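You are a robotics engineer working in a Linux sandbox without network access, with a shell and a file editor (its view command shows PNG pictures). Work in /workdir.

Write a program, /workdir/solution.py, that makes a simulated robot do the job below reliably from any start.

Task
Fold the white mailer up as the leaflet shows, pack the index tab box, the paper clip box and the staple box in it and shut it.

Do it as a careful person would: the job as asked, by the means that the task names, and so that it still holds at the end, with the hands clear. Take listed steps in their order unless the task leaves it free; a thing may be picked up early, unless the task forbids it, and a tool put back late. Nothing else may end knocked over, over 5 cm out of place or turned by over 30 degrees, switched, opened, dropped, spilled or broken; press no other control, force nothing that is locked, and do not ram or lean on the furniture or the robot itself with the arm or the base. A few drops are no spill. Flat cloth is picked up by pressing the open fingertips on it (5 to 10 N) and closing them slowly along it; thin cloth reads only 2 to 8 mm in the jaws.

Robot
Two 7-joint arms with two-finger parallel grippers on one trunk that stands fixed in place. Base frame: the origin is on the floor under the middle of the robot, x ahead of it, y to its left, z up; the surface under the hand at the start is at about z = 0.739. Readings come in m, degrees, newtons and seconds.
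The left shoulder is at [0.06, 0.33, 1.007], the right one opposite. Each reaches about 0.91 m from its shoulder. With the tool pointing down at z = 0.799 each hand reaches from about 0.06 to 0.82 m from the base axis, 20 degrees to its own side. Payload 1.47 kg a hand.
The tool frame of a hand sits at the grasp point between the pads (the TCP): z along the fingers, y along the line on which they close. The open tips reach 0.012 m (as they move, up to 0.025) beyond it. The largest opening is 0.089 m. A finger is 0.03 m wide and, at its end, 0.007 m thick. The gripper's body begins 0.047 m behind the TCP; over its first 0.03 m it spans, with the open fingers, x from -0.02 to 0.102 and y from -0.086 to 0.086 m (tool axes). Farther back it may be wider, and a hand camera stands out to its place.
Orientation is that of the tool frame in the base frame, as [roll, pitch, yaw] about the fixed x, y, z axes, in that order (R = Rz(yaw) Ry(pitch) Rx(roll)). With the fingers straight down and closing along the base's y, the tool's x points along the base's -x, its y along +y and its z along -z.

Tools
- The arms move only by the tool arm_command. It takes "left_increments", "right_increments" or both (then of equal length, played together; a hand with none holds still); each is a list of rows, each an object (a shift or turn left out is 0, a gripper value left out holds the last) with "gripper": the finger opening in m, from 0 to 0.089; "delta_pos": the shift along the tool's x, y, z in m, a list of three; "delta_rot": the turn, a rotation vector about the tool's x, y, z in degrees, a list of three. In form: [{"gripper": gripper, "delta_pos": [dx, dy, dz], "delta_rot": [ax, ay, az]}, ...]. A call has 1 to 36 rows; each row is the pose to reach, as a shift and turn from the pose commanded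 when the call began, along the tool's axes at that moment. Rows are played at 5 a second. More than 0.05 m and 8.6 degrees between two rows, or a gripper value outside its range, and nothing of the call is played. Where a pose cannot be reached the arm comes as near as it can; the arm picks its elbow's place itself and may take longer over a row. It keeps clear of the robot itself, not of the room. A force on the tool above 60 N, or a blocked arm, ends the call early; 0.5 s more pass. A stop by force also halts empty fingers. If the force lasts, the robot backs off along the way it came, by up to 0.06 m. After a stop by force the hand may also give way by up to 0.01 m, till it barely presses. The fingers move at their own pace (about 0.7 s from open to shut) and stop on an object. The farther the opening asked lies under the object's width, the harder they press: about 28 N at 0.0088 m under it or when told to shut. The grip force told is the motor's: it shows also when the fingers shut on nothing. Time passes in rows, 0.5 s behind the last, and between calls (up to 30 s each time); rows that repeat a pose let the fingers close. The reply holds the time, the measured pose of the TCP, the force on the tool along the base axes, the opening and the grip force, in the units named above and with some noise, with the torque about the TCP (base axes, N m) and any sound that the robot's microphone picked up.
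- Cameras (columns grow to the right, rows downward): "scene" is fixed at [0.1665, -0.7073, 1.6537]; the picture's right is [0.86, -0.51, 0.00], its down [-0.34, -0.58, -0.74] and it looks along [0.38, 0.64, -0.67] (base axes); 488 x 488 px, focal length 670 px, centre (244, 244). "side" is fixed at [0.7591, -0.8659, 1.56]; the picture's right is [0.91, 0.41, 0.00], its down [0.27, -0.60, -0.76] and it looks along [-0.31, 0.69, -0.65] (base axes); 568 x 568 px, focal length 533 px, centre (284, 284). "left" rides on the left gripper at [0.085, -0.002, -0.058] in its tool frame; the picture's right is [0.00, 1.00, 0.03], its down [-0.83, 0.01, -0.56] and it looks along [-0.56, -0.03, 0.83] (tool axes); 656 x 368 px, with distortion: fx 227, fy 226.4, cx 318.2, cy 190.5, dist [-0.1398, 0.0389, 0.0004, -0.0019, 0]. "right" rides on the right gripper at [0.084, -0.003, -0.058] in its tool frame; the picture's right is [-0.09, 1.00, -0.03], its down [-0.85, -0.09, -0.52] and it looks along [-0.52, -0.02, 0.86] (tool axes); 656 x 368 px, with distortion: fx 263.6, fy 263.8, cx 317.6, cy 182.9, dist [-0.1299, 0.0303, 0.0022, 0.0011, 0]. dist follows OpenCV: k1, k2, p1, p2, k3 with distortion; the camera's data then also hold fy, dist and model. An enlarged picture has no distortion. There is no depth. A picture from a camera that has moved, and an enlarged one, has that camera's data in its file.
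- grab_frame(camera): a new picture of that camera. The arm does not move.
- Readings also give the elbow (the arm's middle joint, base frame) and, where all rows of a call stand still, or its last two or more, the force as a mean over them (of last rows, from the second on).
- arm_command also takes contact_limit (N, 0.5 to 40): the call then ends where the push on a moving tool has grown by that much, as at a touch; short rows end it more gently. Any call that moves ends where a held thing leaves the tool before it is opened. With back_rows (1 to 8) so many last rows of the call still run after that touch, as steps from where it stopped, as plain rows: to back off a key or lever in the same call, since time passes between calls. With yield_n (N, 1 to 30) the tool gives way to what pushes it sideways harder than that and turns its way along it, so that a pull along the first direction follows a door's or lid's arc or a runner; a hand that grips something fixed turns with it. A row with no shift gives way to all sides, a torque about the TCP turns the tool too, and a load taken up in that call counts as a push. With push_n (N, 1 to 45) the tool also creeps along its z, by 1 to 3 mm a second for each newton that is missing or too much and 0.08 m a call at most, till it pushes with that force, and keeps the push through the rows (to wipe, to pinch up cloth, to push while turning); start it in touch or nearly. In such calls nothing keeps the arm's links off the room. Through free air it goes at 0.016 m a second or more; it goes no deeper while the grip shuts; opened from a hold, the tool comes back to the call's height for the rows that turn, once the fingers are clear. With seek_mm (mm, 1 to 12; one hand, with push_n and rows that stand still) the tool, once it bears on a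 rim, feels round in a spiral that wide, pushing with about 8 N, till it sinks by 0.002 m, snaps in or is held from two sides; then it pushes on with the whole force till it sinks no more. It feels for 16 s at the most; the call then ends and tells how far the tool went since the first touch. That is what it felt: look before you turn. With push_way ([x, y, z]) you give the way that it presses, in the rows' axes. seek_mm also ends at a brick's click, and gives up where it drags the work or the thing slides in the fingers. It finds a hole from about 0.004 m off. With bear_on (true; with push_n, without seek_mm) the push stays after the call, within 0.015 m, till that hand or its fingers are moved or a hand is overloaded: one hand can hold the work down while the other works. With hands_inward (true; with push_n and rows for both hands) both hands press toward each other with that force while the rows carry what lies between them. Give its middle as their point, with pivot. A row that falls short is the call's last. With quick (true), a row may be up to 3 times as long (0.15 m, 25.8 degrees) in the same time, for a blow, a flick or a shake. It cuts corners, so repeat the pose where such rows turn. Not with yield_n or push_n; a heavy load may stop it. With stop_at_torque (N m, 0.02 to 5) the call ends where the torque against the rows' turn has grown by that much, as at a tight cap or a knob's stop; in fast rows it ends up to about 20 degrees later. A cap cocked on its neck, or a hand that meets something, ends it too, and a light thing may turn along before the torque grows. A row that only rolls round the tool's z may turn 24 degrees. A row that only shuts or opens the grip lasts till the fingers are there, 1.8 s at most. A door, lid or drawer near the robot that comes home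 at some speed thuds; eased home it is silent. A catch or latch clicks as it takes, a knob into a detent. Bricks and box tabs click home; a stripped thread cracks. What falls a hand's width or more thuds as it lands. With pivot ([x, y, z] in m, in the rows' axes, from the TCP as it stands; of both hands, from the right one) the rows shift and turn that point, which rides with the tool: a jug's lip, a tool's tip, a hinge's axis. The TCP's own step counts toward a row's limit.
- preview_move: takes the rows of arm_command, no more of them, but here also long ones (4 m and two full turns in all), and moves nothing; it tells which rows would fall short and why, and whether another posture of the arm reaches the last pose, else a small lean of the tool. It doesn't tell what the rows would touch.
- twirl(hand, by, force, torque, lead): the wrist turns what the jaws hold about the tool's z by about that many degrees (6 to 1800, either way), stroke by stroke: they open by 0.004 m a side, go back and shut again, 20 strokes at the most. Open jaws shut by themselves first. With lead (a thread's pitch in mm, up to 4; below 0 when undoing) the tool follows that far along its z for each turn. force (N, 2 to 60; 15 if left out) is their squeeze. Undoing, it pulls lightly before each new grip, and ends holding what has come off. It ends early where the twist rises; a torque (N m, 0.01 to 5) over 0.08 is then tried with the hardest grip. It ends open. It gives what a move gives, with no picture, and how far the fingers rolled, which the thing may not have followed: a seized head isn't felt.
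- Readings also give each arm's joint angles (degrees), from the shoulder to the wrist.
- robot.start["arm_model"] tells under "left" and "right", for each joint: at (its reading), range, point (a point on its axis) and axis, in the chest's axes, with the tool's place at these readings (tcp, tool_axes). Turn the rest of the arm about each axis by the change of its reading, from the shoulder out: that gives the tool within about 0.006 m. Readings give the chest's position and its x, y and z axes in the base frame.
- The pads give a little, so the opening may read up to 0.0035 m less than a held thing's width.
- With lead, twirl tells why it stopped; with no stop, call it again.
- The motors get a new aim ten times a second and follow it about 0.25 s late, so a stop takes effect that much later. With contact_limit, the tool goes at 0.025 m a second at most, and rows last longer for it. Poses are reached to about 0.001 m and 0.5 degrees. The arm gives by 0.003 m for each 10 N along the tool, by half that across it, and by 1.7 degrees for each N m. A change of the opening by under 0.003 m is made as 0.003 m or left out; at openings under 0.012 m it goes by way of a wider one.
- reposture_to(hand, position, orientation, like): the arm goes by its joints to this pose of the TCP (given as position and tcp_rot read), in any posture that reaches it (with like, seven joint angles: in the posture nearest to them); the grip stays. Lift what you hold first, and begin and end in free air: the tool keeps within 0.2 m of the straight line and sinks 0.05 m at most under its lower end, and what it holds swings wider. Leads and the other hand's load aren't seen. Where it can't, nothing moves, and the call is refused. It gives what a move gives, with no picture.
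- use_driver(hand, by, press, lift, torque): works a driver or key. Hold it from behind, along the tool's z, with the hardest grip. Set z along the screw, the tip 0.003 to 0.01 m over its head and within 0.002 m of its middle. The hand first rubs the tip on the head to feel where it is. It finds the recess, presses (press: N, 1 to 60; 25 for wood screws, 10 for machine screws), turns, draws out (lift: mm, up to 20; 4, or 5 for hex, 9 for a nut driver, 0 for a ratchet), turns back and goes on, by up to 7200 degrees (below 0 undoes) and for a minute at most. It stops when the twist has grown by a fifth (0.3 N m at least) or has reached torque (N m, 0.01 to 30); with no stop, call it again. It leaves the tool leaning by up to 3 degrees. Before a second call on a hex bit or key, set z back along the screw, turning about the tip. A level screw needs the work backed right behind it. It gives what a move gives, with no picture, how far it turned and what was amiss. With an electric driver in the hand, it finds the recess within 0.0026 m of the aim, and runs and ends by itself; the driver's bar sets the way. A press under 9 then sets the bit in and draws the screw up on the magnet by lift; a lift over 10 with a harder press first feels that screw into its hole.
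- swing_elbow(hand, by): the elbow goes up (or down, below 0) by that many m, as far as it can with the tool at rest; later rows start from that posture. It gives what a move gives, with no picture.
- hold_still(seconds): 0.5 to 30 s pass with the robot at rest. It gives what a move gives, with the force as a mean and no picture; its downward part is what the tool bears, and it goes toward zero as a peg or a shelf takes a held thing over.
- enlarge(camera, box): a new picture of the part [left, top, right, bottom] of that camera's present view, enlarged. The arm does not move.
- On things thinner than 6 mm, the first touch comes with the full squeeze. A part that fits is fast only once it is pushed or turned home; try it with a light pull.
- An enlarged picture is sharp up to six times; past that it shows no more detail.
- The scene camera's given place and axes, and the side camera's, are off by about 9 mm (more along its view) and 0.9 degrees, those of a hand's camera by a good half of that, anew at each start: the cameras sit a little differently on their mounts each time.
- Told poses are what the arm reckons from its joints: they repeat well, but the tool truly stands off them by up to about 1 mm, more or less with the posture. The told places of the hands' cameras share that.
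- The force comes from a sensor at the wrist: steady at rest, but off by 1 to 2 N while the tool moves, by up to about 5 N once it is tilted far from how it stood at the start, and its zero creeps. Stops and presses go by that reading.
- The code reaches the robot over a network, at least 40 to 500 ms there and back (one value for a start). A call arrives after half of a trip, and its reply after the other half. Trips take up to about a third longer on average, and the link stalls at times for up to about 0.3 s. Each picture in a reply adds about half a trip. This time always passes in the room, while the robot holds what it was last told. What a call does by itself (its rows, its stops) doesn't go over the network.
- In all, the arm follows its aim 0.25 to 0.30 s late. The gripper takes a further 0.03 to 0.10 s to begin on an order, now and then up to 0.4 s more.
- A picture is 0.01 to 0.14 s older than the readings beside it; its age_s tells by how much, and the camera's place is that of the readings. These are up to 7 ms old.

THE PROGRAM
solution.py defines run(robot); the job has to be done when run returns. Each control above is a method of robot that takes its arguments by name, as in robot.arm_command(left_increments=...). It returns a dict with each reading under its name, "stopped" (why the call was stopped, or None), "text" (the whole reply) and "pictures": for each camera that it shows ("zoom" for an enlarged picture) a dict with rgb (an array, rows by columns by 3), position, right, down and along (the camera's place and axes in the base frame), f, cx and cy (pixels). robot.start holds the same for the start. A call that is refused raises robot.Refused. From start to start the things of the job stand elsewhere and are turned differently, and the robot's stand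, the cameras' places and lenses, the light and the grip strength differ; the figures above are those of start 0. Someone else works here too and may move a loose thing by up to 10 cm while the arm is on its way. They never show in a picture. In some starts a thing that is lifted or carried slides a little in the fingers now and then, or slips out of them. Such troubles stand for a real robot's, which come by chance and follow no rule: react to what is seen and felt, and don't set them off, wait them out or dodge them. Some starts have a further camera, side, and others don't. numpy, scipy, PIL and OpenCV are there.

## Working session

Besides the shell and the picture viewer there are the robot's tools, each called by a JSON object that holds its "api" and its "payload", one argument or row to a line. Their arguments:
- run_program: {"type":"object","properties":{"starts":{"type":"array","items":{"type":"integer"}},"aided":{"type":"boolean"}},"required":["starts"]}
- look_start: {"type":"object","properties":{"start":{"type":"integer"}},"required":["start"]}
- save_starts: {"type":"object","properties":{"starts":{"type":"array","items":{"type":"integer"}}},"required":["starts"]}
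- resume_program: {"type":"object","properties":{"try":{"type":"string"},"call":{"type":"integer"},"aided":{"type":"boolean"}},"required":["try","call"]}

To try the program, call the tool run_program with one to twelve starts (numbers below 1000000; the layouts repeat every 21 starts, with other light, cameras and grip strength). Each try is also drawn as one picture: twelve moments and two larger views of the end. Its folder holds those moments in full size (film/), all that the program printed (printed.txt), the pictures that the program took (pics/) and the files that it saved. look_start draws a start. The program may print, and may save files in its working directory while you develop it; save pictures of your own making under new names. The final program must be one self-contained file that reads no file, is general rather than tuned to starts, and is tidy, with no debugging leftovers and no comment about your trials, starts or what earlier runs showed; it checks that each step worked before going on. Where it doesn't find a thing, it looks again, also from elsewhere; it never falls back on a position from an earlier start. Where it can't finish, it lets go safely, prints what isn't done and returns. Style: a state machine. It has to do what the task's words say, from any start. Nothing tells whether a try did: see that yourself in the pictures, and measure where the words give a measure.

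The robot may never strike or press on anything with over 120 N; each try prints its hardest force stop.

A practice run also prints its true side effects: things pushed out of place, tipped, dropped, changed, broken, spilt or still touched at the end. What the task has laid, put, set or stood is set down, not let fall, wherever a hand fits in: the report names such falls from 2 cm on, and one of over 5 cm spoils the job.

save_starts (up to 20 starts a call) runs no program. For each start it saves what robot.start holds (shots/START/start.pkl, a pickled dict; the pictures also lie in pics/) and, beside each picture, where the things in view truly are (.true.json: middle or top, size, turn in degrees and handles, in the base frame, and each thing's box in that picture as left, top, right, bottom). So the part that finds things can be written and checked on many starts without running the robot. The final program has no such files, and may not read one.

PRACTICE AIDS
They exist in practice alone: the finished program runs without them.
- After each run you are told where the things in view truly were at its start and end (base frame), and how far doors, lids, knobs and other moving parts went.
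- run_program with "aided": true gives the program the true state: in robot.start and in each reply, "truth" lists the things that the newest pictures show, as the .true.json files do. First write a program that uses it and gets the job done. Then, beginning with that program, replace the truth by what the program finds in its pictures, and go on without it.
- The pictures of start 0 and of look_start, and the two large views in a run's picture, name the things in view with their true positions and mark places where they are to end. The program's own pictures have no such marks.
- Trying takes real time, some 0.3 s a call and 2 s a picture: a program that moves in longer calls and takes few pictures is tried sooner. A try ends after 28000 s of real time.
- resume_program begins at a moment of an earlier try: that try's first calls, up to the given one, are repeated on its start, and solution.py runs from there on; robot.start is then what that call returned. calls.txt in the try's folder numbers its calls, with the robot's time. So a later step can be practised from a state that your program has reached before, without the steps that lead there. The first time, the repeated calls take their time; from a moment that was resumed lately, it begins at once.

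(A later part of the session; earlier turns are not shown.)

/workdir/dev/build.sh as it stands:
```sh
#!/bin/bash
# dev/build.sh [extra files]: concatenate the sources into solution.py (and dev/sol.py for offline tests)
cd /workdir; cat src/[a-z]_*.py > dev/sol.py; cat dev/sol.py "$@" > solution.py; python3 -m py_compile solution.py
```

```bash
cd /workdir && sed -n 15,275p src/f_fold.py
```

```text
    """The blank at each step of sliding to the work place and then turning there.

    The finger that will pry the lid up must not have to cross the desk's rim."""
    mailer = scene.mailer
    for goal in np.array([(x, -0.01) for x in (0.49, 0.48, 0.5, 0.47, 0.51)]):
        on_desk = scene.plan.read(scene.margin, goal + [(-0.189, -0.104), (-0.149, -0.104)]) > 0
        if on_desk[0] == on_desk[1]:
            break
    start, turn = mailer.to_base(PIVOT)[:2], wrap(WORK_YAW - mailer['yaw'])
    steps = [(place, 0) for place in np.linspace(start, goal, int(norm(goal - start) / 0.015) + 2)]
    steps += [(goal, angle) for angle in np.linspace(0, turn, int(abs(turn) / 5) + 2)]
    way = []
    for place, angle in steps:
        x, y = place - (rot(UP, mailer['yaw'] + angle) @ PIVOT)[:2]
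        way.append(mailer.altered(dict(x=x, y=y, yaw=mailer['yaw'] + angle)))
    return way


def work_zone(scene):
    """For each cell of the plan, its distance from the room that the mailer and the hands need."""
    mailer = scene.mailer
    if ('inner', -1) in mailer.locked:
        return scene.plan.distance_to([mailer.to_base([(x, y, 0) for x, y in product((-0.2, 0.2), (-0.1, 0.3))])])
    way = [blank.altered(dict.fromkeys(PANELS, 0)) for blank in way_to_work_place(scene)]
    level_hand = way[-1].to_base([(x, y, 0) for x, y in product((-0.33, 0), (-0.05, 0.05))])
    return scene.plan.distance_to([level_hand] + [blank.outline() for blank in way])


def intruders(scene):
    """The names of the boxes that the latest views show in the work zone."""
    zone, views, names = work_zone(scene), scene.views[-4:], set()
    for name, known in scene.boxes.items():
        if scene.locate_box(name, views) and scene.plan.read(zone, scene.boxes[name].outline()).min() < 0.005:
            names.add(name)
        else:
            scene.boxes[name] = known
    return names


def feel_desk(hands, poses, doubt=0.0014):
    """Lower open fingers till they touch the desk. Returns how far under these poses each went."""
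    hands.play({side: [pose._replace(p=pose.p + UP * (doubt + z)) for z in (0.007, 0.002)]
                for side, pose in poses.items()})
    free = {side: hands[side].force[2] for side in poses}
    depths, feeling = {}, list(poses)
    for depth in np.arange(-doubt, doubt + 0.004, 0.0007):
        depths.update(dict.fromkeys(feeling, depth))
        hands.play({side: [poses[side]._replace(p=poses[side].p - UP * depth)] for side in feeling})
        feeling = [side for side in feeling if hands[side].force[2] - free[side] < 1.2]
        if not feeling:
            return depths
    raise Failure('the fingers did not meet the desk')


def place_blank(scene, hands):
    """Cage the blank between two finger pads in opposite inside corners, and steer it."""
    mailer = scene.mailer

    def cage(blank, side, corner, flips, gap=0, z=0):
        corner = side * np.r_[corner, 0]
        R = hand_axes(flips[side > 0] - 45 * corner[0] * corner[1], 6, bearing(corner))
        return pad_pose(blank, corner * (0.153 + gap, 0.067 + gap, 0) + UP * z, R, corner, 0.06)

    def workable(*grip):
        return list(takewhile(lambda blank: all(hands[side].reaches(cage(blank, side, *grip)) for side in SIDES)
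                              and (blank.axes @ np.r_[grip[0] * np.array([0.153, 0.067]), 0])[1] > 0.05,
                              way_to_work_place(scene)))

    for _ in range(8):
        goal = scene.work_place = way_to_work_place(scene)[-1]
        if norm(goal.origin - mailer.origin) < 0.012 and abs(goal['yaw'] - mailer['yaw']) < 4:
            return
        grip = max(product(product(SIDES, SIDES), product((0, 180), repeat=2)), key=lambda grip: (
            len(workable(*grip)),
            -sum(np.dot(hands[side].strain(cage(mailer, side, *grip)), (500, 1)) ** 2 for side in SIDES)))
        scene.turn_hands({side: cage(mailer, side, *grip) for side in SIDES})
        scene.approach(lambda: {side: [cage(mailer, side, *grip, 0.008, z) for z in (0.12, 0.04)] for side in SIDES})
        if intruders(scene):
            raise Failure('a box has come into the way')
        way = workable(*grip)
        if not way:
            continue
        depths = feel_desk(hands, {side: cage(mailer, side, *grip, 0.008) for side in SIDES}, 0.004)
        hands.play({side: [cage(blank, side, *grip, 0, 0.0007 - depths[side]) for blank in way] for side in SIDES})
        mailer.state.update(way[-1].state)
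        hands.fly({side: [cage(mailer, side, *grip, 0.004), cage(mailer, side, *grip, 0.008, 0.12)] for side in SIDES})
        scene.locate()
    raise Failure('the blank did not come to the work place')


def calibrate(scene, hands):
    """Learn each arm's own error from a touch of the desk, and its camera's from close views of the blank."""
    mailer = scene.mailer

    def by_blank(side, z):
        return pad_pose(mailer, [0.23, -0.1, z], hand_axes(-90, 4, 0), X, 0.06, side)

    scene.turn_hands({side: by_blank(side, 0) for side in SIDES})
    scene.approach(lambda: {side: [by_blank(side, 0.03)] for side in SIDES})
    feel_desk(hands, {side: by_blank(side, 0) for side in SIDES}, 0.004)
    rises = {side: by_blank(side, 0).p[2] - hands[side].pose.p[2] for side in SIDES}
    hands.fly({side: [by_blank(side, 0.03)] for side in SIDES})
    views = []
    for point, axes in (((0.12, -0.02, 0.03), (-90,)), ((0.12, 0.06, 0.05), (0,)), ((0.21, 0.04, 0.1), (-150,)),
                        ((0.16, 0.03, 0.22), (-60, 15, 0)), ((0.21, -0.07, 0.12), (-90, 45, 0))):
        hands.fly({side: [mailer.pose(point, hand_axes(*axes), side=side)] for side in SIDES})
        views += hands.look(*SIDES)
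    before = {side: hands[side].errors[6:].copy() for side in SIDES}
    for side in SIDES:
        hands[side].errors[8] += rises[side]
    fit(mailer, views, dict(x=0.005, y=0.005, yaw=2), (10, 6, 3, 1.5, 1.5), [hands[side].errors for side in SIDES])
    for side, arm in hands.arms.items():
        arm.aim = arm.shifted(arm.errors[6:] - before[side])
    scene.views = views
    if agreement(mailer, views) < scene.SURE:
        raise Failure('the views of the blank do not agree')


# ---------------------------------------------------------------- folding the tray

def fingertip(mailer, point, normal, R, side=1):
    """Shut fingers that just touch a face at a point."""
    return mailer.pose(point, R, 0, np.r_[-FINGER * np.clip((normal @ R)[:2] * 8, -1, 1), 0], side)


def hold_pose(mailer, side, spot, R, z=0):
    """Shut fingers on the flat board."""
    return mailer.pose([*spot, BOARD + FINGER @ abs(R[2, :2]) + z + 0.08 * sin(mailer['base'])], R, side=side)


def hold_down(scene, hands, side, spot, R):
    scene.mailer.state['base'] = 0
    hands.go(side, *(hold_pose(scene.mailer, side, spot, R, z) for z in (0.008, 0.002, -0.001)), step=0.012)
    hands.bear_down(side, 38)


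def hold_side_panel(scene, hands, side):
    """Let one hand pin the blank down by its flat side panel, and bring the other one to wait."""
    mailer, spot, R = scene.mailer, (0.146, 0), hand_axes(-90, 45, 0)
    if hands[side].bearing_on:
        return
    scene.approach(lambda: {side: [scene.ready(side), hold_pose(mailer, side, spot, R, 0.02)]})
    hold_down(scene, hands, side, spot, R)
    if hands[-side].bearing_on:
        hands.lift_off(-side)
    hands.fly({-side: [scene.ready(-side)]})


class FreeEdge:
    """A panel's edge that lies on the desk, some length outwards from a point of its hinge."""

    def __init__(self, mailer, hinge, outwards, length, camera, g=0.06, lean=4.2):
        self.mailer, self.hinge, self.outwards, self.length, self.g = mailer, np.r_[hinge, 0.], outwards, length, g
        self.R = hand_axes(camera, lean, camera + 90 * np.sign(sin(bearing(outwards) - camera)))

    def pad(self, out, z, angle=0):
        """The pad's lower edge keeps in line with the edge of the panel, which stands at an angle."""
        axis = np.cross(self.R[:, 0], rot(np.cross(self.outwards, UP), angle) @ self.R[:, 0])
        R = from_rotvec(np.degrees(axis)) @ self.R
        return pad_pose(self.mailer, self.hinge + self.outwards * out + UP * z, R, self.outwards, self.g)

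    def hover(self, z):
        return self.pad(self.length + 0.007, z)

    def pry(self, hands, side, push, top, slant=0):
        """Press the pad on the edge, towards the hinge, and lift the panel by friction.

        slant: how far the edge's normal points along x."""
        arm = hands[side]

        def radial(angle):
            return self.outwards * cos(angle) + UP * sin(angle)

        def pressing(angle, force):
            lift = radial(angle + 90) * min(0.2, angle * 0.017) / self.length
            radius = self.length - 0.001 * min(angle / 30, 1) ** 2 - 0.00017 * force
            pose = self.pad(radius * cos(angle), radius * sin(angle), angle)
            return pose._replace(p=pose.p + arm.give(self.mailer.axes @ (lift - (radial(angle) + X * slant) * force)))

        free = arm.force
        self.hinge[2] -= feel_desk(hands, {side: self.hover(0)})[side] + 0.0002
        hands.go(side, pressing(0, 0), pressing(0, push / 2))
        for angles, force in ((0,), push + 1), ((0,), push + 1), ((1, 2), push), ((5, 9, 14), push), ((19, 24), push):
            hands.go(side, *(pressing(angle, force) for angle in angles))
            felt = (arm.force - free) @ self.mailer.axes @ radial(angles[-1])
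            self.length -= np.clip((force - felt) * 0.0006, -0.002, 0.002)
        hands.go(side, *(pressing(angle, push * (1.35 - angle / 80)) for angle in np.linspace(30, top, 4)))
        z = self.length * sin(top * 0.45)
        hands.go(side, pressing(top * 0.85, push * 0.4), pressing(top * 0.65, push / 4), pressing(top / 2, 0),
                 self.pad(self.length + 0.01, z), self.pad(self.length + 0.01, z + 0.03))
        arm.settle()


def pry_wall(scene, hands, edge, *how):
    """Pry a long wall up while the other hand pins the base down."""
    spot, R = (0, 0.03), hand_axes(-90, 35, 0)
    if not hands[1].bearing_on:
        scene.turn_hands({1: scene.ready(1), -1: edge.hover(0)})
        scene.approach(lambda: {1: [hold_pose(scene.mailer, 1, spot, R, 0.02)], -1: [edge.hover(0.08)]})
        hold_down(scene, hands, 1, spot, R)
    scene.approach(lambda: {-1: [edge.hover(0.08), edge.hover(0.025)]})
    edge.pry(hands, -1, *how)
    hands.fly({-1: [edge.hover(0.1)]})


def lift_front(scene, hands):
    """Raise the front wall's edge far enough for a finger to get behind it."""
    pry_wall(scene, hands, FreeEdge(scene.mailer, (-0.04, -0.054), -Y, 0.065, 180), 11.5, 52)
    scene.check({'front': (14, 8, 60)})


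def lift_back(scene, hands):
    """The same for the back wall, which is lifted with the lid by a wing's edge."""
    def lifted():
        return scene.mailer['back'] + 0.58 * scene.mailer['lid'] > 7

    if lifted():
        return
    pry_wall(scene, hands, FreeEdge(scene.mailer, (-0.104, 0.054), Y, 0.155, 196, 0.08, 3), 7.5, 54, -0.36)
    scene.mailer.state.update(back=12, lid=6)
    hold_side_panel(scene, hands, -1)
    scene.locate(('back', 'lid'))
    if not lifted():
        raise Failure('it has slipped off the finger')


def sweep_wall(scene, hands, way, length, keys):
    """Fold a long wall well past upright with shut fingers and hold it there, for it springs back.

    Each key holds the wall's angle, the finger's x, its depth under the edge and its two leans."""
    arm, out, wall = hands[-1], way * Y, 'back' if way > 0 else 'front'

    def finger(angle, x, depth, lean, sideways, press=0):
        R = rot(X, -way * lean) @ hand_axes(180, sideways, 0)
        radial, normal = out * cos(angle) + UP * sin(angle), out * sin(angle) - UP * cos(angle)
        edge = np.array([x, way * 0.054, BOARD / 2]) + radial * length + normal * BOARD / 2
        upwards = out * sin(lean) + UP * cos(lean) if angle < 90 - lean else radial
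        return scene.mailer.pose(edge - upwards * depth + (out * cos(lean) - UP * sin(lean)) * (FINGER[1] - press), R)

    keys = [key for key in keys if key[0] > scene.mailer[wall] - 7]
    angle, x, depth, lean, sideways = keys[0][:5]
    above = finger(angle, x, depth, lean, sideways, -0.015)
    above = above._replace(p=above.p + UP * 0.06)
    hands.fly({-1: [above._replace(g=arm.aim.g), above, finger(angle, x, depth - 0.003, lean, sideways, -0.012)]})
    hands.go(-1, *(finger(*key) for key in keys), finger(151, *keys[-1][1:]), step=0.04)
    hands.wait(10)
    back = [key[:5] for key in keys[::-1] if key[0] > 72] + [(68, *keys[0][1:5])]
    hands.go(-1, *(finger(*key) for key in back))
    hands.fly({-1: [arm.shifted(UP * (0.1 if way > 0 else 0.045))]})
    scene.mailer.state.update({(wall + ' ear', side): -4 for side in SIDES})


def fold_back(scene, hands):
    hold_side_panel(scene, hands, 1)
    keys = [(angle, 0.112, min(angle / 700, 0.018), 25, 10) for angle in (9, 17, 26, 35, 45, 55, 65, 77, 89, 101)]
    keys += [(112, 0.105, 0.025, 25, 5), (122, 0.075, 0.04, 22, 0), (129, 0.045, 0.07, 17, 0),
             (135, 0.02, 0.103, 10, 0), (146, 0.02, 0.106, 5, 0)]
    sweep_wall(scene, hands, 1, 0.157, keys)
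    hands.fly({-1: [scene.mailer.pose(point, hand_axes(180))
                    for point in ([0.05, -0.05, 0.26], [-0.03, -0.135, 0.12])]})
    scene.check({'back': (83, 62, 100), 'lid': (8, -10, 30)})
```

```bash
cd /workdir && cat src/g_pack.py src/i_run.py
```

```text
# ---------------------------------------------------------------- the small boxes

CARRY = 0.035                           # how far a box is lifted on its way over the desk
SPARE, GRIP = 0.022, -0.001             # the opening less a box's width, on the way to it and holding it
BACK = 0.009                            # slides a long box up to the back wall: the tuck flap needs a gap in front
PACK_LEAN = 6                           # keeps the wrist off the open lid
CAMERA_BLOCK = ((0.02, -0.025, -0.13), (0.125, 0.025, -0.04))


class Grasp(namedtuple('Grasp', 'side camera lean tilt offset')):
    """A way to take a box: the camera's bearing from its length, the wrist's lean towards the
    camera and its tilt across, and the fingers' offset towards the camera."""

    def width(self, box):
        return box.size[0 if self.camera % 180 else 1]

    def pose(self, box, spare=0, lift=0):
        turn = rot(UP, self.camera)
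        R = turn @ rot(X, self.tilt) @ hand_axes(0, self.lean, 0)
        z = (0.002 if self.tilt else 0.0045) + FINGER[0] * abs(R[2, 0]) + (self.width(box) / 2 + 0.012) * abs(R[2, 1])
        pose = box.pose(turn @ X * self.offset + UP * (z + lift), R, self.width(box))
        return pose._replace(g=min(pose.g + spare, WIDEST))


PACKING_GRASPS = [Grasp(side, camera, PACK_LEAN, 0, 0.012) for side, camera in product(SIDES, (0, 180))]
ALL_GRASPS = [Grasp(side, camera, lean, tilt, offset * np.sign(lean)) for side, camera, lean, tilt, offset in product(
    SIDES, (0, 90, 180, 270), (20, 10, 0, -10, -20, -30, -40, -50, -56), (0, -8, 8), (-0.008, 0.012))]


def best_grasp(scene, hands, box, grasps):
    """The easiest of these grasps that is within reach and clear of the other things, or None."""
    others = [scene.mailer] + [other for other in scene.boxes.values() if other.name != box.name]
    points = np.concatenate([thing.edges()[0] for thing in others])
    points = points[points[:, 2] > scene.mailer['z'] + 0.005]
    costs = {}
    for grasp in grasps:
        arm, pose = hands[grasp.side], grasp.pose(box, SPARE)
        if not arm.reaches(pose) or grasp.width(box) > 0.076:
            continue
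        local, blocks = (points - pose.p) @ pose.R, [*hand_blocks(pose.g), CAMERA_BLOCK]
        if not any(((local > low) & (local < high)).all(axis=1).any() for low, high in blocks):
            stretch, roll = arm.strain(pose)
            room = scene.plan.read(scene.margin, pose.p + np.array([X * 0.11, Y * 0.08, Y * -0.08]) @ pose.R.T).min()
            costs[grasp] = (abs(grasp.lean) / 30 + abs(grasp.tilt) / 4 + grasp.camera % 180 / 120 + roll / 150
                            + 5 * abs(stretch - 0.3) + 15 * abs(grasp.offset) + 30 * max(0, 0.04 - room))
    return min(costs, key=costs.get, default=None)


def parking_place(scene, hands, box, grasp):
    """The box on the nearest free patch of desk from where it can be packed later."""
    plan, arm = scene.plan, hands[grasp.side]
    apart = plan.distance_to(other.outline() for other in scene.boxes.values() if other.name != box.name)
    radius = norm(box.size[:2]) / 2
    lack = (np.maximum(radius + 0.048 - work_zone(scene), 0) + np.maximum(radius + 0.055 - apart, 0)
            + np.maximum(radius + 0.03 - scene.margin, 0) * 2)[::2, ::2].ravel()
    places = plan.points[::2, ::2].reshape(-1, 3)
    for place in places[np.argsort(norm(places - box.origin) + 30 * lack)]:
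        turn = bearing(place - arm.shoulder) - bearing(box.origin - arm.shoulder)
        parked = box.altered(dict(zip('xyz', place), yaw=box['yaw'] + turn))
        out = min(norm((place - hands[side].shoulder)[:2]) for side in SIDES)
        if 0.3 < out < 0.65 and arm.reaches(grasp.pose(parked)):
            return parked
    raise Failure('there is no room to put the %s aside' % box.name)


def rest(side):
    return Pose(np.array([0.38, side * 0.42, 1.0]), hand_axes(0), 0)


def round_tray(scene, side, goal):
    """A hand's way to a pose before the tray, from wherever it is beside or behind it."""
    mailer, arm = scene.mailer, scene.hands[side]
    x, y, _ = mailer.to_own(arm.aim.p)
    out = 0.27 * (side if abs(x) < 0.1 else np.sign(x))
    aside = [arm.shifted(mailer.axes @ X * (out - x))] if abs(x) < 0.25 and y > -0.05 else []
    corner = [goal._replace(p=np.r_[mailer.to_base([out, -0.16, 0])[:2], goal.p[2]])] if y > -0.15 else []
    return aside + corner + [goal]


def reach_for(scene, hands, name, grasps):
    """Bring open jaws round a box, and follow it if it is moved. Returns the grasp, or None."""
    def has_stayed():
        found = scene.boxes[name]
        found.state['yaw'] = box['yaw'] + wrap(2 * (found['yaw'] - box['yaw'])) / 2
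        return norm(found.to_base(X / 20) - box.to_base(X / 20)) < 0.008

    grasp = None
    for _ in range(7):
        box = scene.boxes[name]
        last, grasp = grasp, grasp and best_grasp(scene, hands, box, [grasp]) or best_grasp(scene, hands, box, grasps)
        if not grasp:
            return None
        side = grasp.side
        if grasp != last:
            scene.rise()
            hands.fly({-side: [rest(-side)]})
            hands.unwind(side, hands[side].drawn_in(grasp.pose(box, SPARE, scene.headroom() - box['z'])))
        hands.fly({side: [grasp.pose(box, SPARE, 0.05)]})
        if not scene.sees_box(name, side):
            scene.rise()
            grasp = None
            if not any(scene.locate_box(name, views) for views in scene.look_round()):
                raise Failure('the %s is not to be seen' % name)
        elif has_stayed():
            box = scene.boxes[name]
            hands.fly({side: [grasp.pose(box, SPARE, 0.022)]})
            blocked = hands.go(side, grasp.pose(box, SPARE), step=0.005, contact_limit=5)
            hidden = in_tray(scene, box)
            if (hidden or scene.sees_box(name, side) and has_stayed()) and not blocked:
                scene.boxes[name] = box.altered(dict(scale=max(box['scale'], scene.boxes[name]['scale'])))
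                return grasp
            hands.fly({side: [grasp.pose(box, SPARE, 0.05)]})
    raise Failure('the jaws did not get round the %s' % name)


def pick_up(hands, box, grasp):
    """The jaws close in small steps till they just hold the box: their full squeeze crushes light cartons."""
    arm, spare, felt = hands[grasp.side], 0.0033, False
    while spare > -0.006:
        hands.go(grasp.side, *(grasp.pose(box, spare + more) for more in (0.004, 0, 0)))
        felt |= arm.squeeze > FELT
        if arm.squeeze > 2 * FELT and hands.mean_squeeze(arm) > HOLDS:
            box.state['scale'] *= (arm.aim.g - GRIP) / grasp.width(box)
            return hands.go(grasp.side, grasp.pose(box, GRIP, CARRY), step=0.015, carrying=True)
        spare -= 0.0001 if felt else 0.00025
    raise Failure('the fingers missed the %s' % box.name)


def set_down(hands, box, grasp):
    """Lower the box till it bears on what is under it, and open the fingers."""
    arm = hands[grasp.side]
    hands.go(grasp.side, grasp.pose(box, GRIP, 0.007), step=0.015, carrying=True)
    hands.go(grasp.side, grasp.pose(box, GRIP, -0.005), step=0.0015, carrying=True, contact_limit=3)
    hands.go(grasp.side, arm.shifted(0, grasp.width(box) + 0.01))


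def park(scene, hands, name):
    grasp = reach_for(scene, hands, name, ALL_GRASPS)
    if not grasp:
        raise Failure('the %s is out of reach' % name)
    box = scene.boxes[name]
    parked = parking_place(scene, hands, box, grasp)
    pick_up(hands, box, grasp)
    parked.state['scale'] = box['scale']
    hands.go(grasp.side, grasp.pose(parked, GRIP, CARRY), carrying=True)
    set_down(hands, parked, grasp)
    scene.boxes[name] = parked
    hands.fly({grasp.side: [grasp.pose(parked, 0.01, 0.06)]})
    if not scene.sees_box(name, grasp.side):
        raise Failure('the %s is not where it was put' % name)


def make_room(scene, hands):
    """Move the boxes that lie where the blank or the hands have to go, or too far off to be packed."""
    for _ in range(6):
        zone = work_zone(scene)
        in_the_way = [box for box in scene.boxes.values() if scene.plan.read(zone, box.outline()).min() < 0.025
                      or not best_grasp(scene, hands, box, PACKING_GRASPS)]
        if not in_the_way:
            return scene.rise()
        park(scene, hands, max(in_the_way, key=lambda box: bool(best_grasp(scene, hands, box, ALL_GRASPS))).name)
    raise Failure('a box stays in the way')


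def keep_order(scene, hands):
    """Between two steps: put aside a box that has come into the way of the folding, and draw a strayed mailer back."""
    folding = ('inner', -1) not in scene.mailer.locked
    names = intruders(scene) if folding else set()
    if not names and not has_strayed(scene):
        return
    hands.let_go()
    if folding:
        scene.rise()
        for _ in scene.look_round():
            names |= intruders(scene)
    for name in sorted(names):
        if best_grasp(scene, hands, scene.boxes[name], ALL_GRASPS):
            park(scene, hands, name)
    scene.find_again()
    if has_strayed(scene):
        draw_mailer(scene, hands)


def stack_height(scene):
    return BOARD + sum(box['height'] * box['scale'] for box in scene.packed)


def in_tray(scene, box):
    return (abs(scene.mailer.to_own(box.origin)[:2]) < (0.08, 0.05)).all()


def lies_packed(scene, hands, name, side):
    """Look into the tray: does the box lie there, and leave the wings and the tuck flap their room?"""
    mailer = scene.mailer
    above = partial(mailer.pose, R=hand_axes(-90, PACK_LEAN, -90), g=0.06)
    hands.fly({side: [above([0, -0.03, 0.116])]})
    scene.locate()
    hands.fly({side: [above([0, -0.11, 0.166])]})
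    for z in stack_height(scene), BOARD:
        likely = scene.boxes[name].altered(dict(zip('xyz', mailer.to_base(UP * z)), yaw=mailer['yaw'] + 90))
        box = find_box(likely, scene.views, mailer)
        if sureness(box, scene.views, mailer) > scene.SURE and in_tray(scene, box):
            scene.boxes[name] = box
            x, y, _ = mailer.to_own(box.edges()[0]).T
            return abs(x).max() < 0.075 and y.min() > -0.047
    return False


def lower_into_tray(scene, hands, name, grasp):
    """Stack the held box in the tray, with its length from front to back."""
    mailer, box, side, floor = scene.mailer, scene.boxes[name], grasp.side, stack_height(scene)

    def at(y, z):
        return box.altered(dict(zip('xyz', mailer.to_base([0, y, z])), yaw=mailer['yaw'] - 90 - grasp.camera))

    if not in_tray(scene, box):
        way = round_tray(scene, side, grasp.pose(at(-0.13, CARRY), GRIP))
        hands.go(side, *way, grasp.pose(at(-0.12, 0.078), GRIP), carrying=True)
    for _ in range(3):
        hands.go(side, grasp.pose(at(-0.003, 0.078), GRIP), carrying=True)
        seen = at(-0.003, 0.078)
        held = seen.origin
        scene.locate()
        fit(seen, scene.views[SIDES.index(side):][:1], dict(x=0.004, y=0.004), (16, 8, 3), behind=mailer)
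        grasp = grasp._replace(offset=grasp.offset + (seen.origin - held) @ mailer.axes[:, 1])
        hands.go(side, grasp.pose(at(-0.001, 0.074), GRIP), step=0.01, carrying=True)
        touched = hands.go(side, grasp.pose(at(0, 0.055), GRIP), grasp.pose(at(0.001, floor + 0.007), GRIP),
                           step=0.005, carrying=True, contact_limit=8)
        if not touched or hands[side].tip()[2] < mailer['z'] + floor + 0.02:
            set_down(hands, at(BACK, floor), grasp)
            return hands.fly({side: [grasp.pose(at(y, z), 0.01) for y, z in ((BACK, floor + 0.02), (-0.005, 0.075))]})
    hands.go(side, *(grasp.pose(at(y, 0.078), GRIP) for y in (0, -0.16)), carrying=True)
    scene.boxes[name] = at(-0.16, 0)
    set_down(hands, scene.boxes[name], grasp)
    raise Failure('it catches on the tray')


def pack(scene, hands, name):
    if name in scene.carried:
        scene.turn_hands({1: scene.mailer.pose([0.2, -0.11, 0], hand_axes(-90))})
        hands.fly({1: [scene.mailer.pose([0, -0.11, 0.166], hand_axes(-90))]})
    if name not in scene.carried or not lies_packed(scene, hands, name, 1):
        grasp = reach_for(scene, hands, name, PACKING_GRASPS)
        if not grasp and not in_tray(scene, scene.boxes[name]):
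            park(scene, hands, name)
            grasp = reach_for(scene, hands, name, PACKING_GRASPS)
        if not grasp:
            raise Failure('it cannot be taken from above')
        pick_up(hands, scene.boxes[name], grasp)
        scene.carried.add(name)
        lower_into_tray(scene, hands, name, grasp)
        if not lies_packed(scene, hands, name, grasp.side):
            raise Failure('it is not seen in its place')
    scene.packed.append(scene.boxes[name])


# ---------------------------------------------------------------- the state machine

ATTEMPTS = 6
State = namedtuple('State', 'action then after_failure', defaults=[None])
STATES = {
    'find the things': State(lambda scene, hands: scene.survey(), 'make room'),
    'make room': State(make_room, 'place the blank', 'find the things'),
    'place the blank': State(place_blank, 'calibrate', 'find the things'),
    'calibrate': State(calibrate, 'lift the front wall', 'find the things'),
    'lift the front wall': State(lift_front, 'lift the back wall', 'place the blank'),
    'lift the back wall': State(lift_back, 'fold the back wall'),
    'fold the back wall': State(fold_back, 'fold the front wall', 'lift the back wall'),
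    'fold the front wall': State(fold_front, 'fold the first ears'),
    'fold the first ears': State(partial(fold_ears, side=-1), 'fold the other ears'),
    'fold the other ears': State(partial(fold_ears, side=1), 'lock the first side'),
    'lock the first side': State(fold_first_side, 'lock the other side'),
    'lock the other side': State(fold_second_side, 'place the tray'),
    'place the tray': State(place_tray, 'pack the index tab box'),
    'pack the index tab box': State(partial(pack, name='index tab box'), 'pack the paper clip box'),
    'pack the paper clip box': State(partial(pack, name='paper clip box'), 'pack the staple box'),
    'pack the staple box': State(partial(pack, name='staple box'), 'fold the wings'),
    'fold the wings': State(fold_wings, 'fold the tuck flap'),
    'fold the tuck flap': State(fold_tuck, 'tuck the flap in', 'fold the wings'),
    'tuck the flap in': State(tuck_in, 'press the lid home', 'fold the wings'),
    'press the lid home': State(press_lid, None, 'fold the tuck flap'),
}
ORDER = list(STATES)
WHILE_OPEN = ORDER[ORDER.index('lift the front wall'):ORDER.index('fold the wings')]


def run(robot):
    hands = Hands(robot)
    scene = Scene(hands)
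    state, failures, upset = 'find the things', Counter(), False
    while state:
        try:
            if upset and state != 'find the things':
                scene.find_again()
            if state in WHILE_OPEN:
                keep_order(scene, hands)
            STATES[state].action(scene, hands)
            state, upset = STATES[state].then, False
        except (Failure, robot.Refused) as trouble:
            print('Could not %s: %s.' % (state, trouble))
            hands.let_go()
            failures[state] += 1
            if failures[state] == ATTEMPTS:
                print('Not done: %s.' % ', '.join(ORDER[ORDER.index(state):]))
                return
            state, upset = STATES[state].after_failure or state, True
    print('The mailer is folded, packed and shut%s.' % (', but something was heard to crack' if hands.cracked else ''))
```

```bash
cd /workdir && sed -n 172,190p runs/132_start334/calls.txt | cut -c1-400; grep -A14 FAILURE runs/132_start334/log.txt | cut -c1-200
```

```text
172 246.7 s arm_command
173 246.8 s grab_frame
174 246.9 s grab_frame
175 248.3 s arm_command
176 250.2 s arm_command
177 251.5 s arm_command
178 251.6 s grab_frame
179 251.7 s grab_frame
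180 252.9 s arm_command
181 253.7 s arm_command
182 254.6 s arm_command
183 255.4 s arm_command
184 256.2 s arm_command
185 257.2 s arm_command
186 258.3 s arm_command
187 262.1 s arm_command
188 266.3 s arm_command
189 267.5 s arm_command
190 269.1 s arm_command
!! FAILURE lift the front wall : an arm was stopped: stopped in row 1 (left hand): the force on the tool passed its limit at 60 N (the readings are from after the stop); the commanded pose is now the 
#187 t=262 let_go R(-41.3 -90.9 108.6) F(-0 -0 -0) o85.3  |
#188 t=266 let_go L(40.7 31.1 91.6) F(-0 -0 -1)  |
#189 t=268 rise L(41.4 31.1 160.1) F(-1 -0 -0) R(-41.7 -91.9 167.0) F(-0 0 0) o85.3  |
#190 t=269 turn_hands L(256.9 22.8 160.6) F(-0 -1 -0) R(-254.3 -83.4 167.0) F(-0 0 0) o85.3  |
#191 t=271 unwind L(249.7 -70.9 162.1) F(-1 -0 -1)  |
#192 t=272 unwind L(249.5 -71.3 163.4) F(-1 -0 -1)  |
#193 t=276 unwind R(-244.2 -68.8 170.4) F(-1 0 -0) o85.3  |
#194 t=277 unwind R(-236.4 -68.6 163.2) F(-1 0 0)  |
#195 t=278 study L(210.0 -70.2 120.5) F(-0 -0 0) R(-210.2 -70.2 119.4) F(-2 0 0)  |
  look22 0.92 err(-0.1 -0.1 0.0) 
== place the blank call 197 t=278
== calibrate call 197 t=278 -2.5 -3.6 -1.8 0.6 0.3 -0.3 0.1 0.7 -0.3 | -5.7 1.7 2.1 0.2 0.2 0.1 -0.1 -0.8 -0.2 |
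#198 t=287 rise L(210.8 -71.1 162.9) F(-0 -0 -0) R(-208.9 -73.0 162.9) F(-1 0 -0)  |
#199 t=289 turn_hands L(250.1 -72.3 163.3) F(-1 -0 -0) R(-235.1 -72.0 162.9) F(-1 0 -0)  |
```

```bash
cd /workdir && dev/build.sh && awk 'length>120' solution.py | wc -l; grep -c "DEV" solution.py; grep -n "open(\|truth\|pickle\|import " solution.py; wc -l solution.py; cp -r src bak/src_133; cp solution.py bak/solution_133.py; python3 -m pyflakes solution.py 2>&1 | head
```

```text
0
0
7:import re
8:from collections import Counter, namedtuple
9:from contextlib import suppress
10:from copy import copy
11:from functools import partial
12:from itertools import product, takewhile
14:import cv2
15:import numpy as np
16:from scipy.ndimage import binary_fill_holes
17:from scipy.spatial import ConvexHull
18:from scipy.spatial.transform import Rotation
2017 solution.py
python3.13: No module named pyflakes
```

{"api": "run_program", "payload": {
  "starts": [345,346,347,348,349,350,351,352,353,354,355,356]
}}

```text
start 345: the program ran to its end; ended at 969 s after 505 calls; force stops 0; side effects: none; picture: runs/133_start345/film.png
truly, at the start (base frame, m): white mailer middle [0.578, -0.143, 0.743], turned 47.0 degrees; index tab box middle [0.784, -0.352, 0.749], turned -36.0 degrees; white mailer inside top [0.575, -0.141, 0.744], turned 47.0 degrees; paper clip box middle [0.814, -0.194, 0.75], turned 1.0 degrees; staple box middle [0.688, 0.257, 0.749], turned 69.0 degrees; white mailer left front ear middle [0.562, -0.285, 0.743], turned to -0.0 degrees (shut 90.0, open 0.0); white mailer left inner wall middle [0.443, -0.287, 0.743], turned to 0.0 degrees (shut 90.0, open 0.0); white mailer left wall top middle [0.467, -0.261, 0.743], turned to 0.0 degrees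 (shut 90.0, open 0.0); white mailer left outer wall middle [0.492, -0.235, 0.743], turned to -0.0 degrees (shut 90.0, open 0.0); white mailer front wall middle [0.641, -0.203, 0.743], turned to 0.0 degrees (shut 90.0, open 0.0); white mailer right lid wing middle [0.525, 0.051, 0.743], turned to 0.0 degrees (shut 90.0, open 0.0); white mailer tuck flap middle [0.394, 0.03, 0.743], turned to -0.0 degrees (shut 90.0, open 0.0); white mailer lid middle [0.453, -0.026, 0.743], turned to -0.0 degrees (shut 90.0, open 0.0); white mailer left back ear middle [0.438, -0.168, 0.743], turned to 0.0 degrees (shut 90.0, open 0.0); white mailer right back ear middle [0.594, -0.002, 0.743], turned to 0.0 degrees (shut 90.0, open 0.0); white mailer back wall middle [0.515, -0.084, 0.743], turned to -0.0 degrees (shut 90.0, open 0.0)
truly, at the end (base frame, m): white mailer middle [0.466, -0.218, 0.743], turned 165.0 degrees; index tab box middle [0.788, -0.352, 0.749], turned -38.0 degrees; white mailer inside top [0.465, -0.222, 0.744], turned 165.0 degrees; paper clip box middle [0.66, -0.569, 0.75], turned -11.0 degrees; staple box middle [0.688, 0.257, 0.749], turned 69.0 degrees; white mailer tuck flap middle [0.463, -0.231, 0.922], turned to 0.0 degrees (shut 90.0, open 0.0); white mailer lid middle [0.453, -0.268, 0.85], turned to 47.4 degrees (shut 90.0, open 0.0); white mailer right lid wing middle [0.35, -0.24, 0.85], turned to 0.6 degrees (shut 90.0, open 0.0); white mailer left lid wing middle [0.555, -0.295, 0.85], turned to 1.0 degrees (shut 90.0, open 0.0); white mailer back wall middle [0.449, -0.281, 0.773], turned to 70.5 degrees (shut 90.0, open 0.0); white mailer right back ear middle [0.339, -0.251, 0.772], turned to -0.6 degrees (shut 90.0, open 0.0); white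 mailer left back ear middle [0.559, -0.311, 0.772], turned to -1.2 degrees (shut 90.0, open 0.0); white mailer right outer wall middle [0.344, -0.185, 0.743], turned to 0.0 degrees (shut 90.0, open 0.0); white mailer right wall top middle [0.31, -0.176, 0.743], turned to 0.1 degrees (shut 90.0, open 0.0); white mailer left outer wall middle [0.588, -0.252, 0.743], turned to 0.3 degrees (shut 90.0, open 0.0); white mailer right inner wall middle [0.276, -0.167, 0.743], turned to -0.2 degrees (shut 90.0, open 0.0)
truly, parts that move: white mailer left front ear turns from 90 (shut) to 0 (open) degrees: -0 at the start, -0 to 1.1 on the way, 0.8 at the end; white mailer left inner wall turns from 90 (shut) to 0 (open) degrees: 0 at the start, -0.2 to 0 on the way, -0.1 at the end; white mailer left wall top turns from 90 (shut) to 0 (open) degrees: 0 at the start, 0 to 1.2 on the way, 0.2 at the end; white mailer left outer wall turns from 90 (shut) to 0 (open) degrees: -0 at the start, -0.1 to 2.4 on the way, 0.3 at the end; white mailer front wall turns from 90 (shut) to 0 (open) degrees: 0 at the start, 0 to 46.5 on the way, 18.6 at the end; white mailer right lid wing turns from 90 (shut) to 0 (open) degrees: 0 at the start, 0 to 1.5 on the way, 0.6 at the end; white mailer tuck flap turns from 90 (shut) to 0 (open) degrees: -0 at the start, -0 to -0 on the way, 0 at the end; white mailer lid turns from 90 (shut) to 0 (open) degrees: -0 at the start, -0 to 78.5 on the way, 47.4 at the end
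Could not fold the back wall: the panel lid stands at -28 degrees.
Could not lift the back wall: the mailer is not seen as it should be.
Could not lift the back wall: the mailer is not seen as it should be.
Could not lift the back wall: the mailer is not seen as it should be.
Could not lift the back wall: the mailer is not seen as it should be.
Could not lift the back wall: a hand did not get to its place.
Could not lift the back wall: a hand did not get to its place.
Not done: lift the back wall, fold the back wall, fold the front wall, fold the first ears, fold the other ears, lock the first side, lock the other side, place the tray, pack the index tab box, pack the paper clip box, pack the staple box, fold the wings, fold the tuck flap, tuck the flap in, press the lid home.

start 346: the program ran to its end; ended at 1059 s after 629 calls; force stops 0; side effects: none; picture: runs/133_start346/film.png
truly, at the start (base frame, m): white mailer middle [0.519, 0.037, 0.746], turned 1.0 degrees; index tab box middle [0.798, -0.237, 0.753], turned -95.0 degrees; white mailer inside top [0.519, 0.041, 0.748], turned 1.0 degrees; paper clip box middle [0.622, 0.343, 0.754], turned 101.0 degrees; staple box middle [0.659, -0.111, 0.753], turned 19.0 degrees; white mailer left lid wing middle [0.408, 0.205, 0.746], turned to 0.0 degrees (shut 90.0, open 0.0); white mailer left back ear middle [0.403, 0.119, 0.746], turned to 0.0 degrees (shut 90.0, open 0.0); large slotted disc middle [0.4, -0.656, 0.763], turned -64.0 degrees; white mailer lid middle [0.514, 0.208, 0.746], turned to -0.0 degrees (shut 90.0, open 0.0); white mailer back wall middle [0.516, 0.123, 0.746], turned to -0.0 degrees (shut 90.0, open 0.0); peg board middle [0.551, -0.629, 0.767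], turned -64.0 degrees; white mailer tuck flap middle [0.512, 0.289, 0.746], turned to -0.0 degrees (shut 90.0, open 0.0); white mailer left outer wall middle [0.393, 0.033, 0.746], turned to -0.0 degrees (shut 90.0, open 0.0); white mailer left wall top middle [0.357, 0.032, 0.746], turned to 0.0 degrees (shut 90.0, open 0.0); white mailer left inner wall middle [0.322, 0.032, 0.746], turned to 0.0 degrees (shut 90.0, open 0.0); white mailer right lid wing middle [0.62, 0.211, 0.746], turned to 0.0 degrees (shut 90.0, open 0.0)
truly, at the end (base frame, m): white mailer middle [0.532, -0.022, 0.746], turned 83.0 degrees; index tab box middle [0.699, -0.24, 0.753], turned -94.0 degrees; white mailer inside top [0.528, -0.022, 0.748], turned 83.0 degrees; paper clip box middle [0.651, 0.379, 0.754], turned 104.0 degrees; staple box middle [0.66, -0.37, 0.753], turned -5.0 degrees; white mailer left lid wing middle [0.464, -0.121, 0.864], turned to -1.0 degrees (shut 90.0, open 0.0); white mailer left front ear middle [0.562, -0.138, 0.778], turned to 27.1 degrees (shut 90.0, open 0.0); white mailer left back ear middle [0.48, -0.124, 0.778], turned to 44.0 degrees (shut 90.0, open 0.0); white mailer left wall top middle [0.511, -0.183, 0.747], turned to 0.0 degrees (shut 90.0, open 0.0); white mailer left outer wall middle [0.516, -0.147, 0.747], turned to 0.5 degrees (shut 90.0, open 0.0); white mailer left inner wall middle [0.507, -0.218, 0.747], turned to -0.0 degrees (shut 90.0, open 0.0); white mailer lid middle [0.478, -0.016, 0.864], turned to 5.0 degrees (shut 90.0, open 0.0); white mailer front wall middle [0.587, -0.029, 0.779], turned to 87.7 degrees (shut 90.0, open 0.0); white mailer back wall middle [0.477, -0.015, 0.779], turned to 87.8 degrees (shut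 90.0, open 0.0); white mailer tuck flap middle [0.482, -0.016, 0.945], turned to -0.0 degrees (shut 90.0, open 0.0); white mailer right lid wing middle [0.492, 0.09, 0.864], turned to 1.3 degrees (shut 90.0, open 0.0)
truly, parts that move: white mailer left lid wing turns from 90 (shut) to 0 (open) degrees: 0 at the start, -1.1 to 2.4 on the way, -1 at the end; white mailer left back ear turns from 90 (shut) to 0 (open) degrees: 0 at the start, -15.8 to 171.8 on the way, 44 at the end; white mailer lid turns from 90 (shut) to 0 (open) degrees: -0 at the start, -0 to 17.3 on the way, 5 at the end; white mailer back wall turns from 90 (shut) to 0 (open) degrees: -0 at the start, -0 to 143.5 on the way, 87.8 at the end; white mailer tuck flap turns from 90 (shut) to 0 (open) degrees: -0 at the start, -0 to -0 on the way, -0 at the end; white mailer left outer wall turns from 90 (shut) to 0 (open) degrees: -0 at the start, -0.1 to 7.7 on the way, 0.5 at the end; white mailer left wall top turns from 90 (shut) to 0 (open) degrees: 0 at the start, 0 to 0.6 on the way, 0 at the end; white mailer left inner wall turns from 90 (shut) to 0 (open) degrees: 0 at the start, 0 to 0 on the way, -0 at the end
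Could not lift the back wall: it has slipped off the finger.
Could not lock the first side: the tabs did not click home.
Could not lock the first side: the mailer is not seen as it should be.
Could not lock the first side: the mailer is not seen as it should be.
Could not lock the first side: the mailer is not seen as it should be.
Could not lock the first side: the mailer is not seen as it should be.
Could not lock the first side: the mailer is not seen as it should be.
Not done: lock the first side, lock the other side, place the tray, pack the index tab box, pack the paper clip box, pack the staple box, fold the wings, fold the tuck flap, tuck the flap in, press the lid home.

start 347: the program ran to its end; ended at 1031 s after 668 calls; force stops 0; side effects: none; picture: runs/133_start347/film.png
truly, at the start (base frame, m): white mailer middle [0.624, 0.21, 0.739], turned 63.0 degrees; index tab box middle [0.808, 0.156, 0.745], turned 106.0 degrees; white mailer inside top [0.62, 0.212, 0.74], turned 63.0 degrees; paper clip box middle [0.517, -0.147, 0.746], turned -44.0 degrees; staple box middle [0.758, 0.005, 0.745], turned -167.0 degrees; white mailer lid middle [0.472, 0.289, 0.739], turned to -0.0 degrees (shut 90.0, open 0.0); white mailer tuck flap middle [0.4, 0.326, 0.739], turned to -0.0 degrees (shut 90.0, open 0.0); white mailer left inner wall middle [0.533, 0.035, 0.739], turned to 0.0 degrees (shut 90.0, open 0.0); white mailer right lid wing middle [0.52, 0.383, 0.739], turned to 0.0 degrees (shut 90.0, open 0.0); white mailer left lid wing middle [0.423, 0.195, 0.739], turned to 0.0 degrees (shut 90.0, open 0.0); white mailer back wall middle [0.547, 0.25, 0.739], turned to -0.0 degrees (shut 90.0, open 0.0); white mailer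 left wall top middle [0.549, 0.066, 0.739], turned to 0.0 degrees (shut 90.0, open 0.0); white mailer right back ear middle [0.601, 0.35, 0.739], turned to 0.0 degrees (shut 90.0, open 0.0); white mailer left back ear middle [0.496, 0.148, 0.739], turned to 0.0 degrees (shut 90.0, open 0.0); white mailer left outer wall middle [0.566, 0.098, 0.739], turned to -0.0 degrees (shut 90.0, open 0.0); white mailer left front ear middle [0.647, 0.069, 0.739], turned to -0.0 degrees (shut 90.0, open 0.0)
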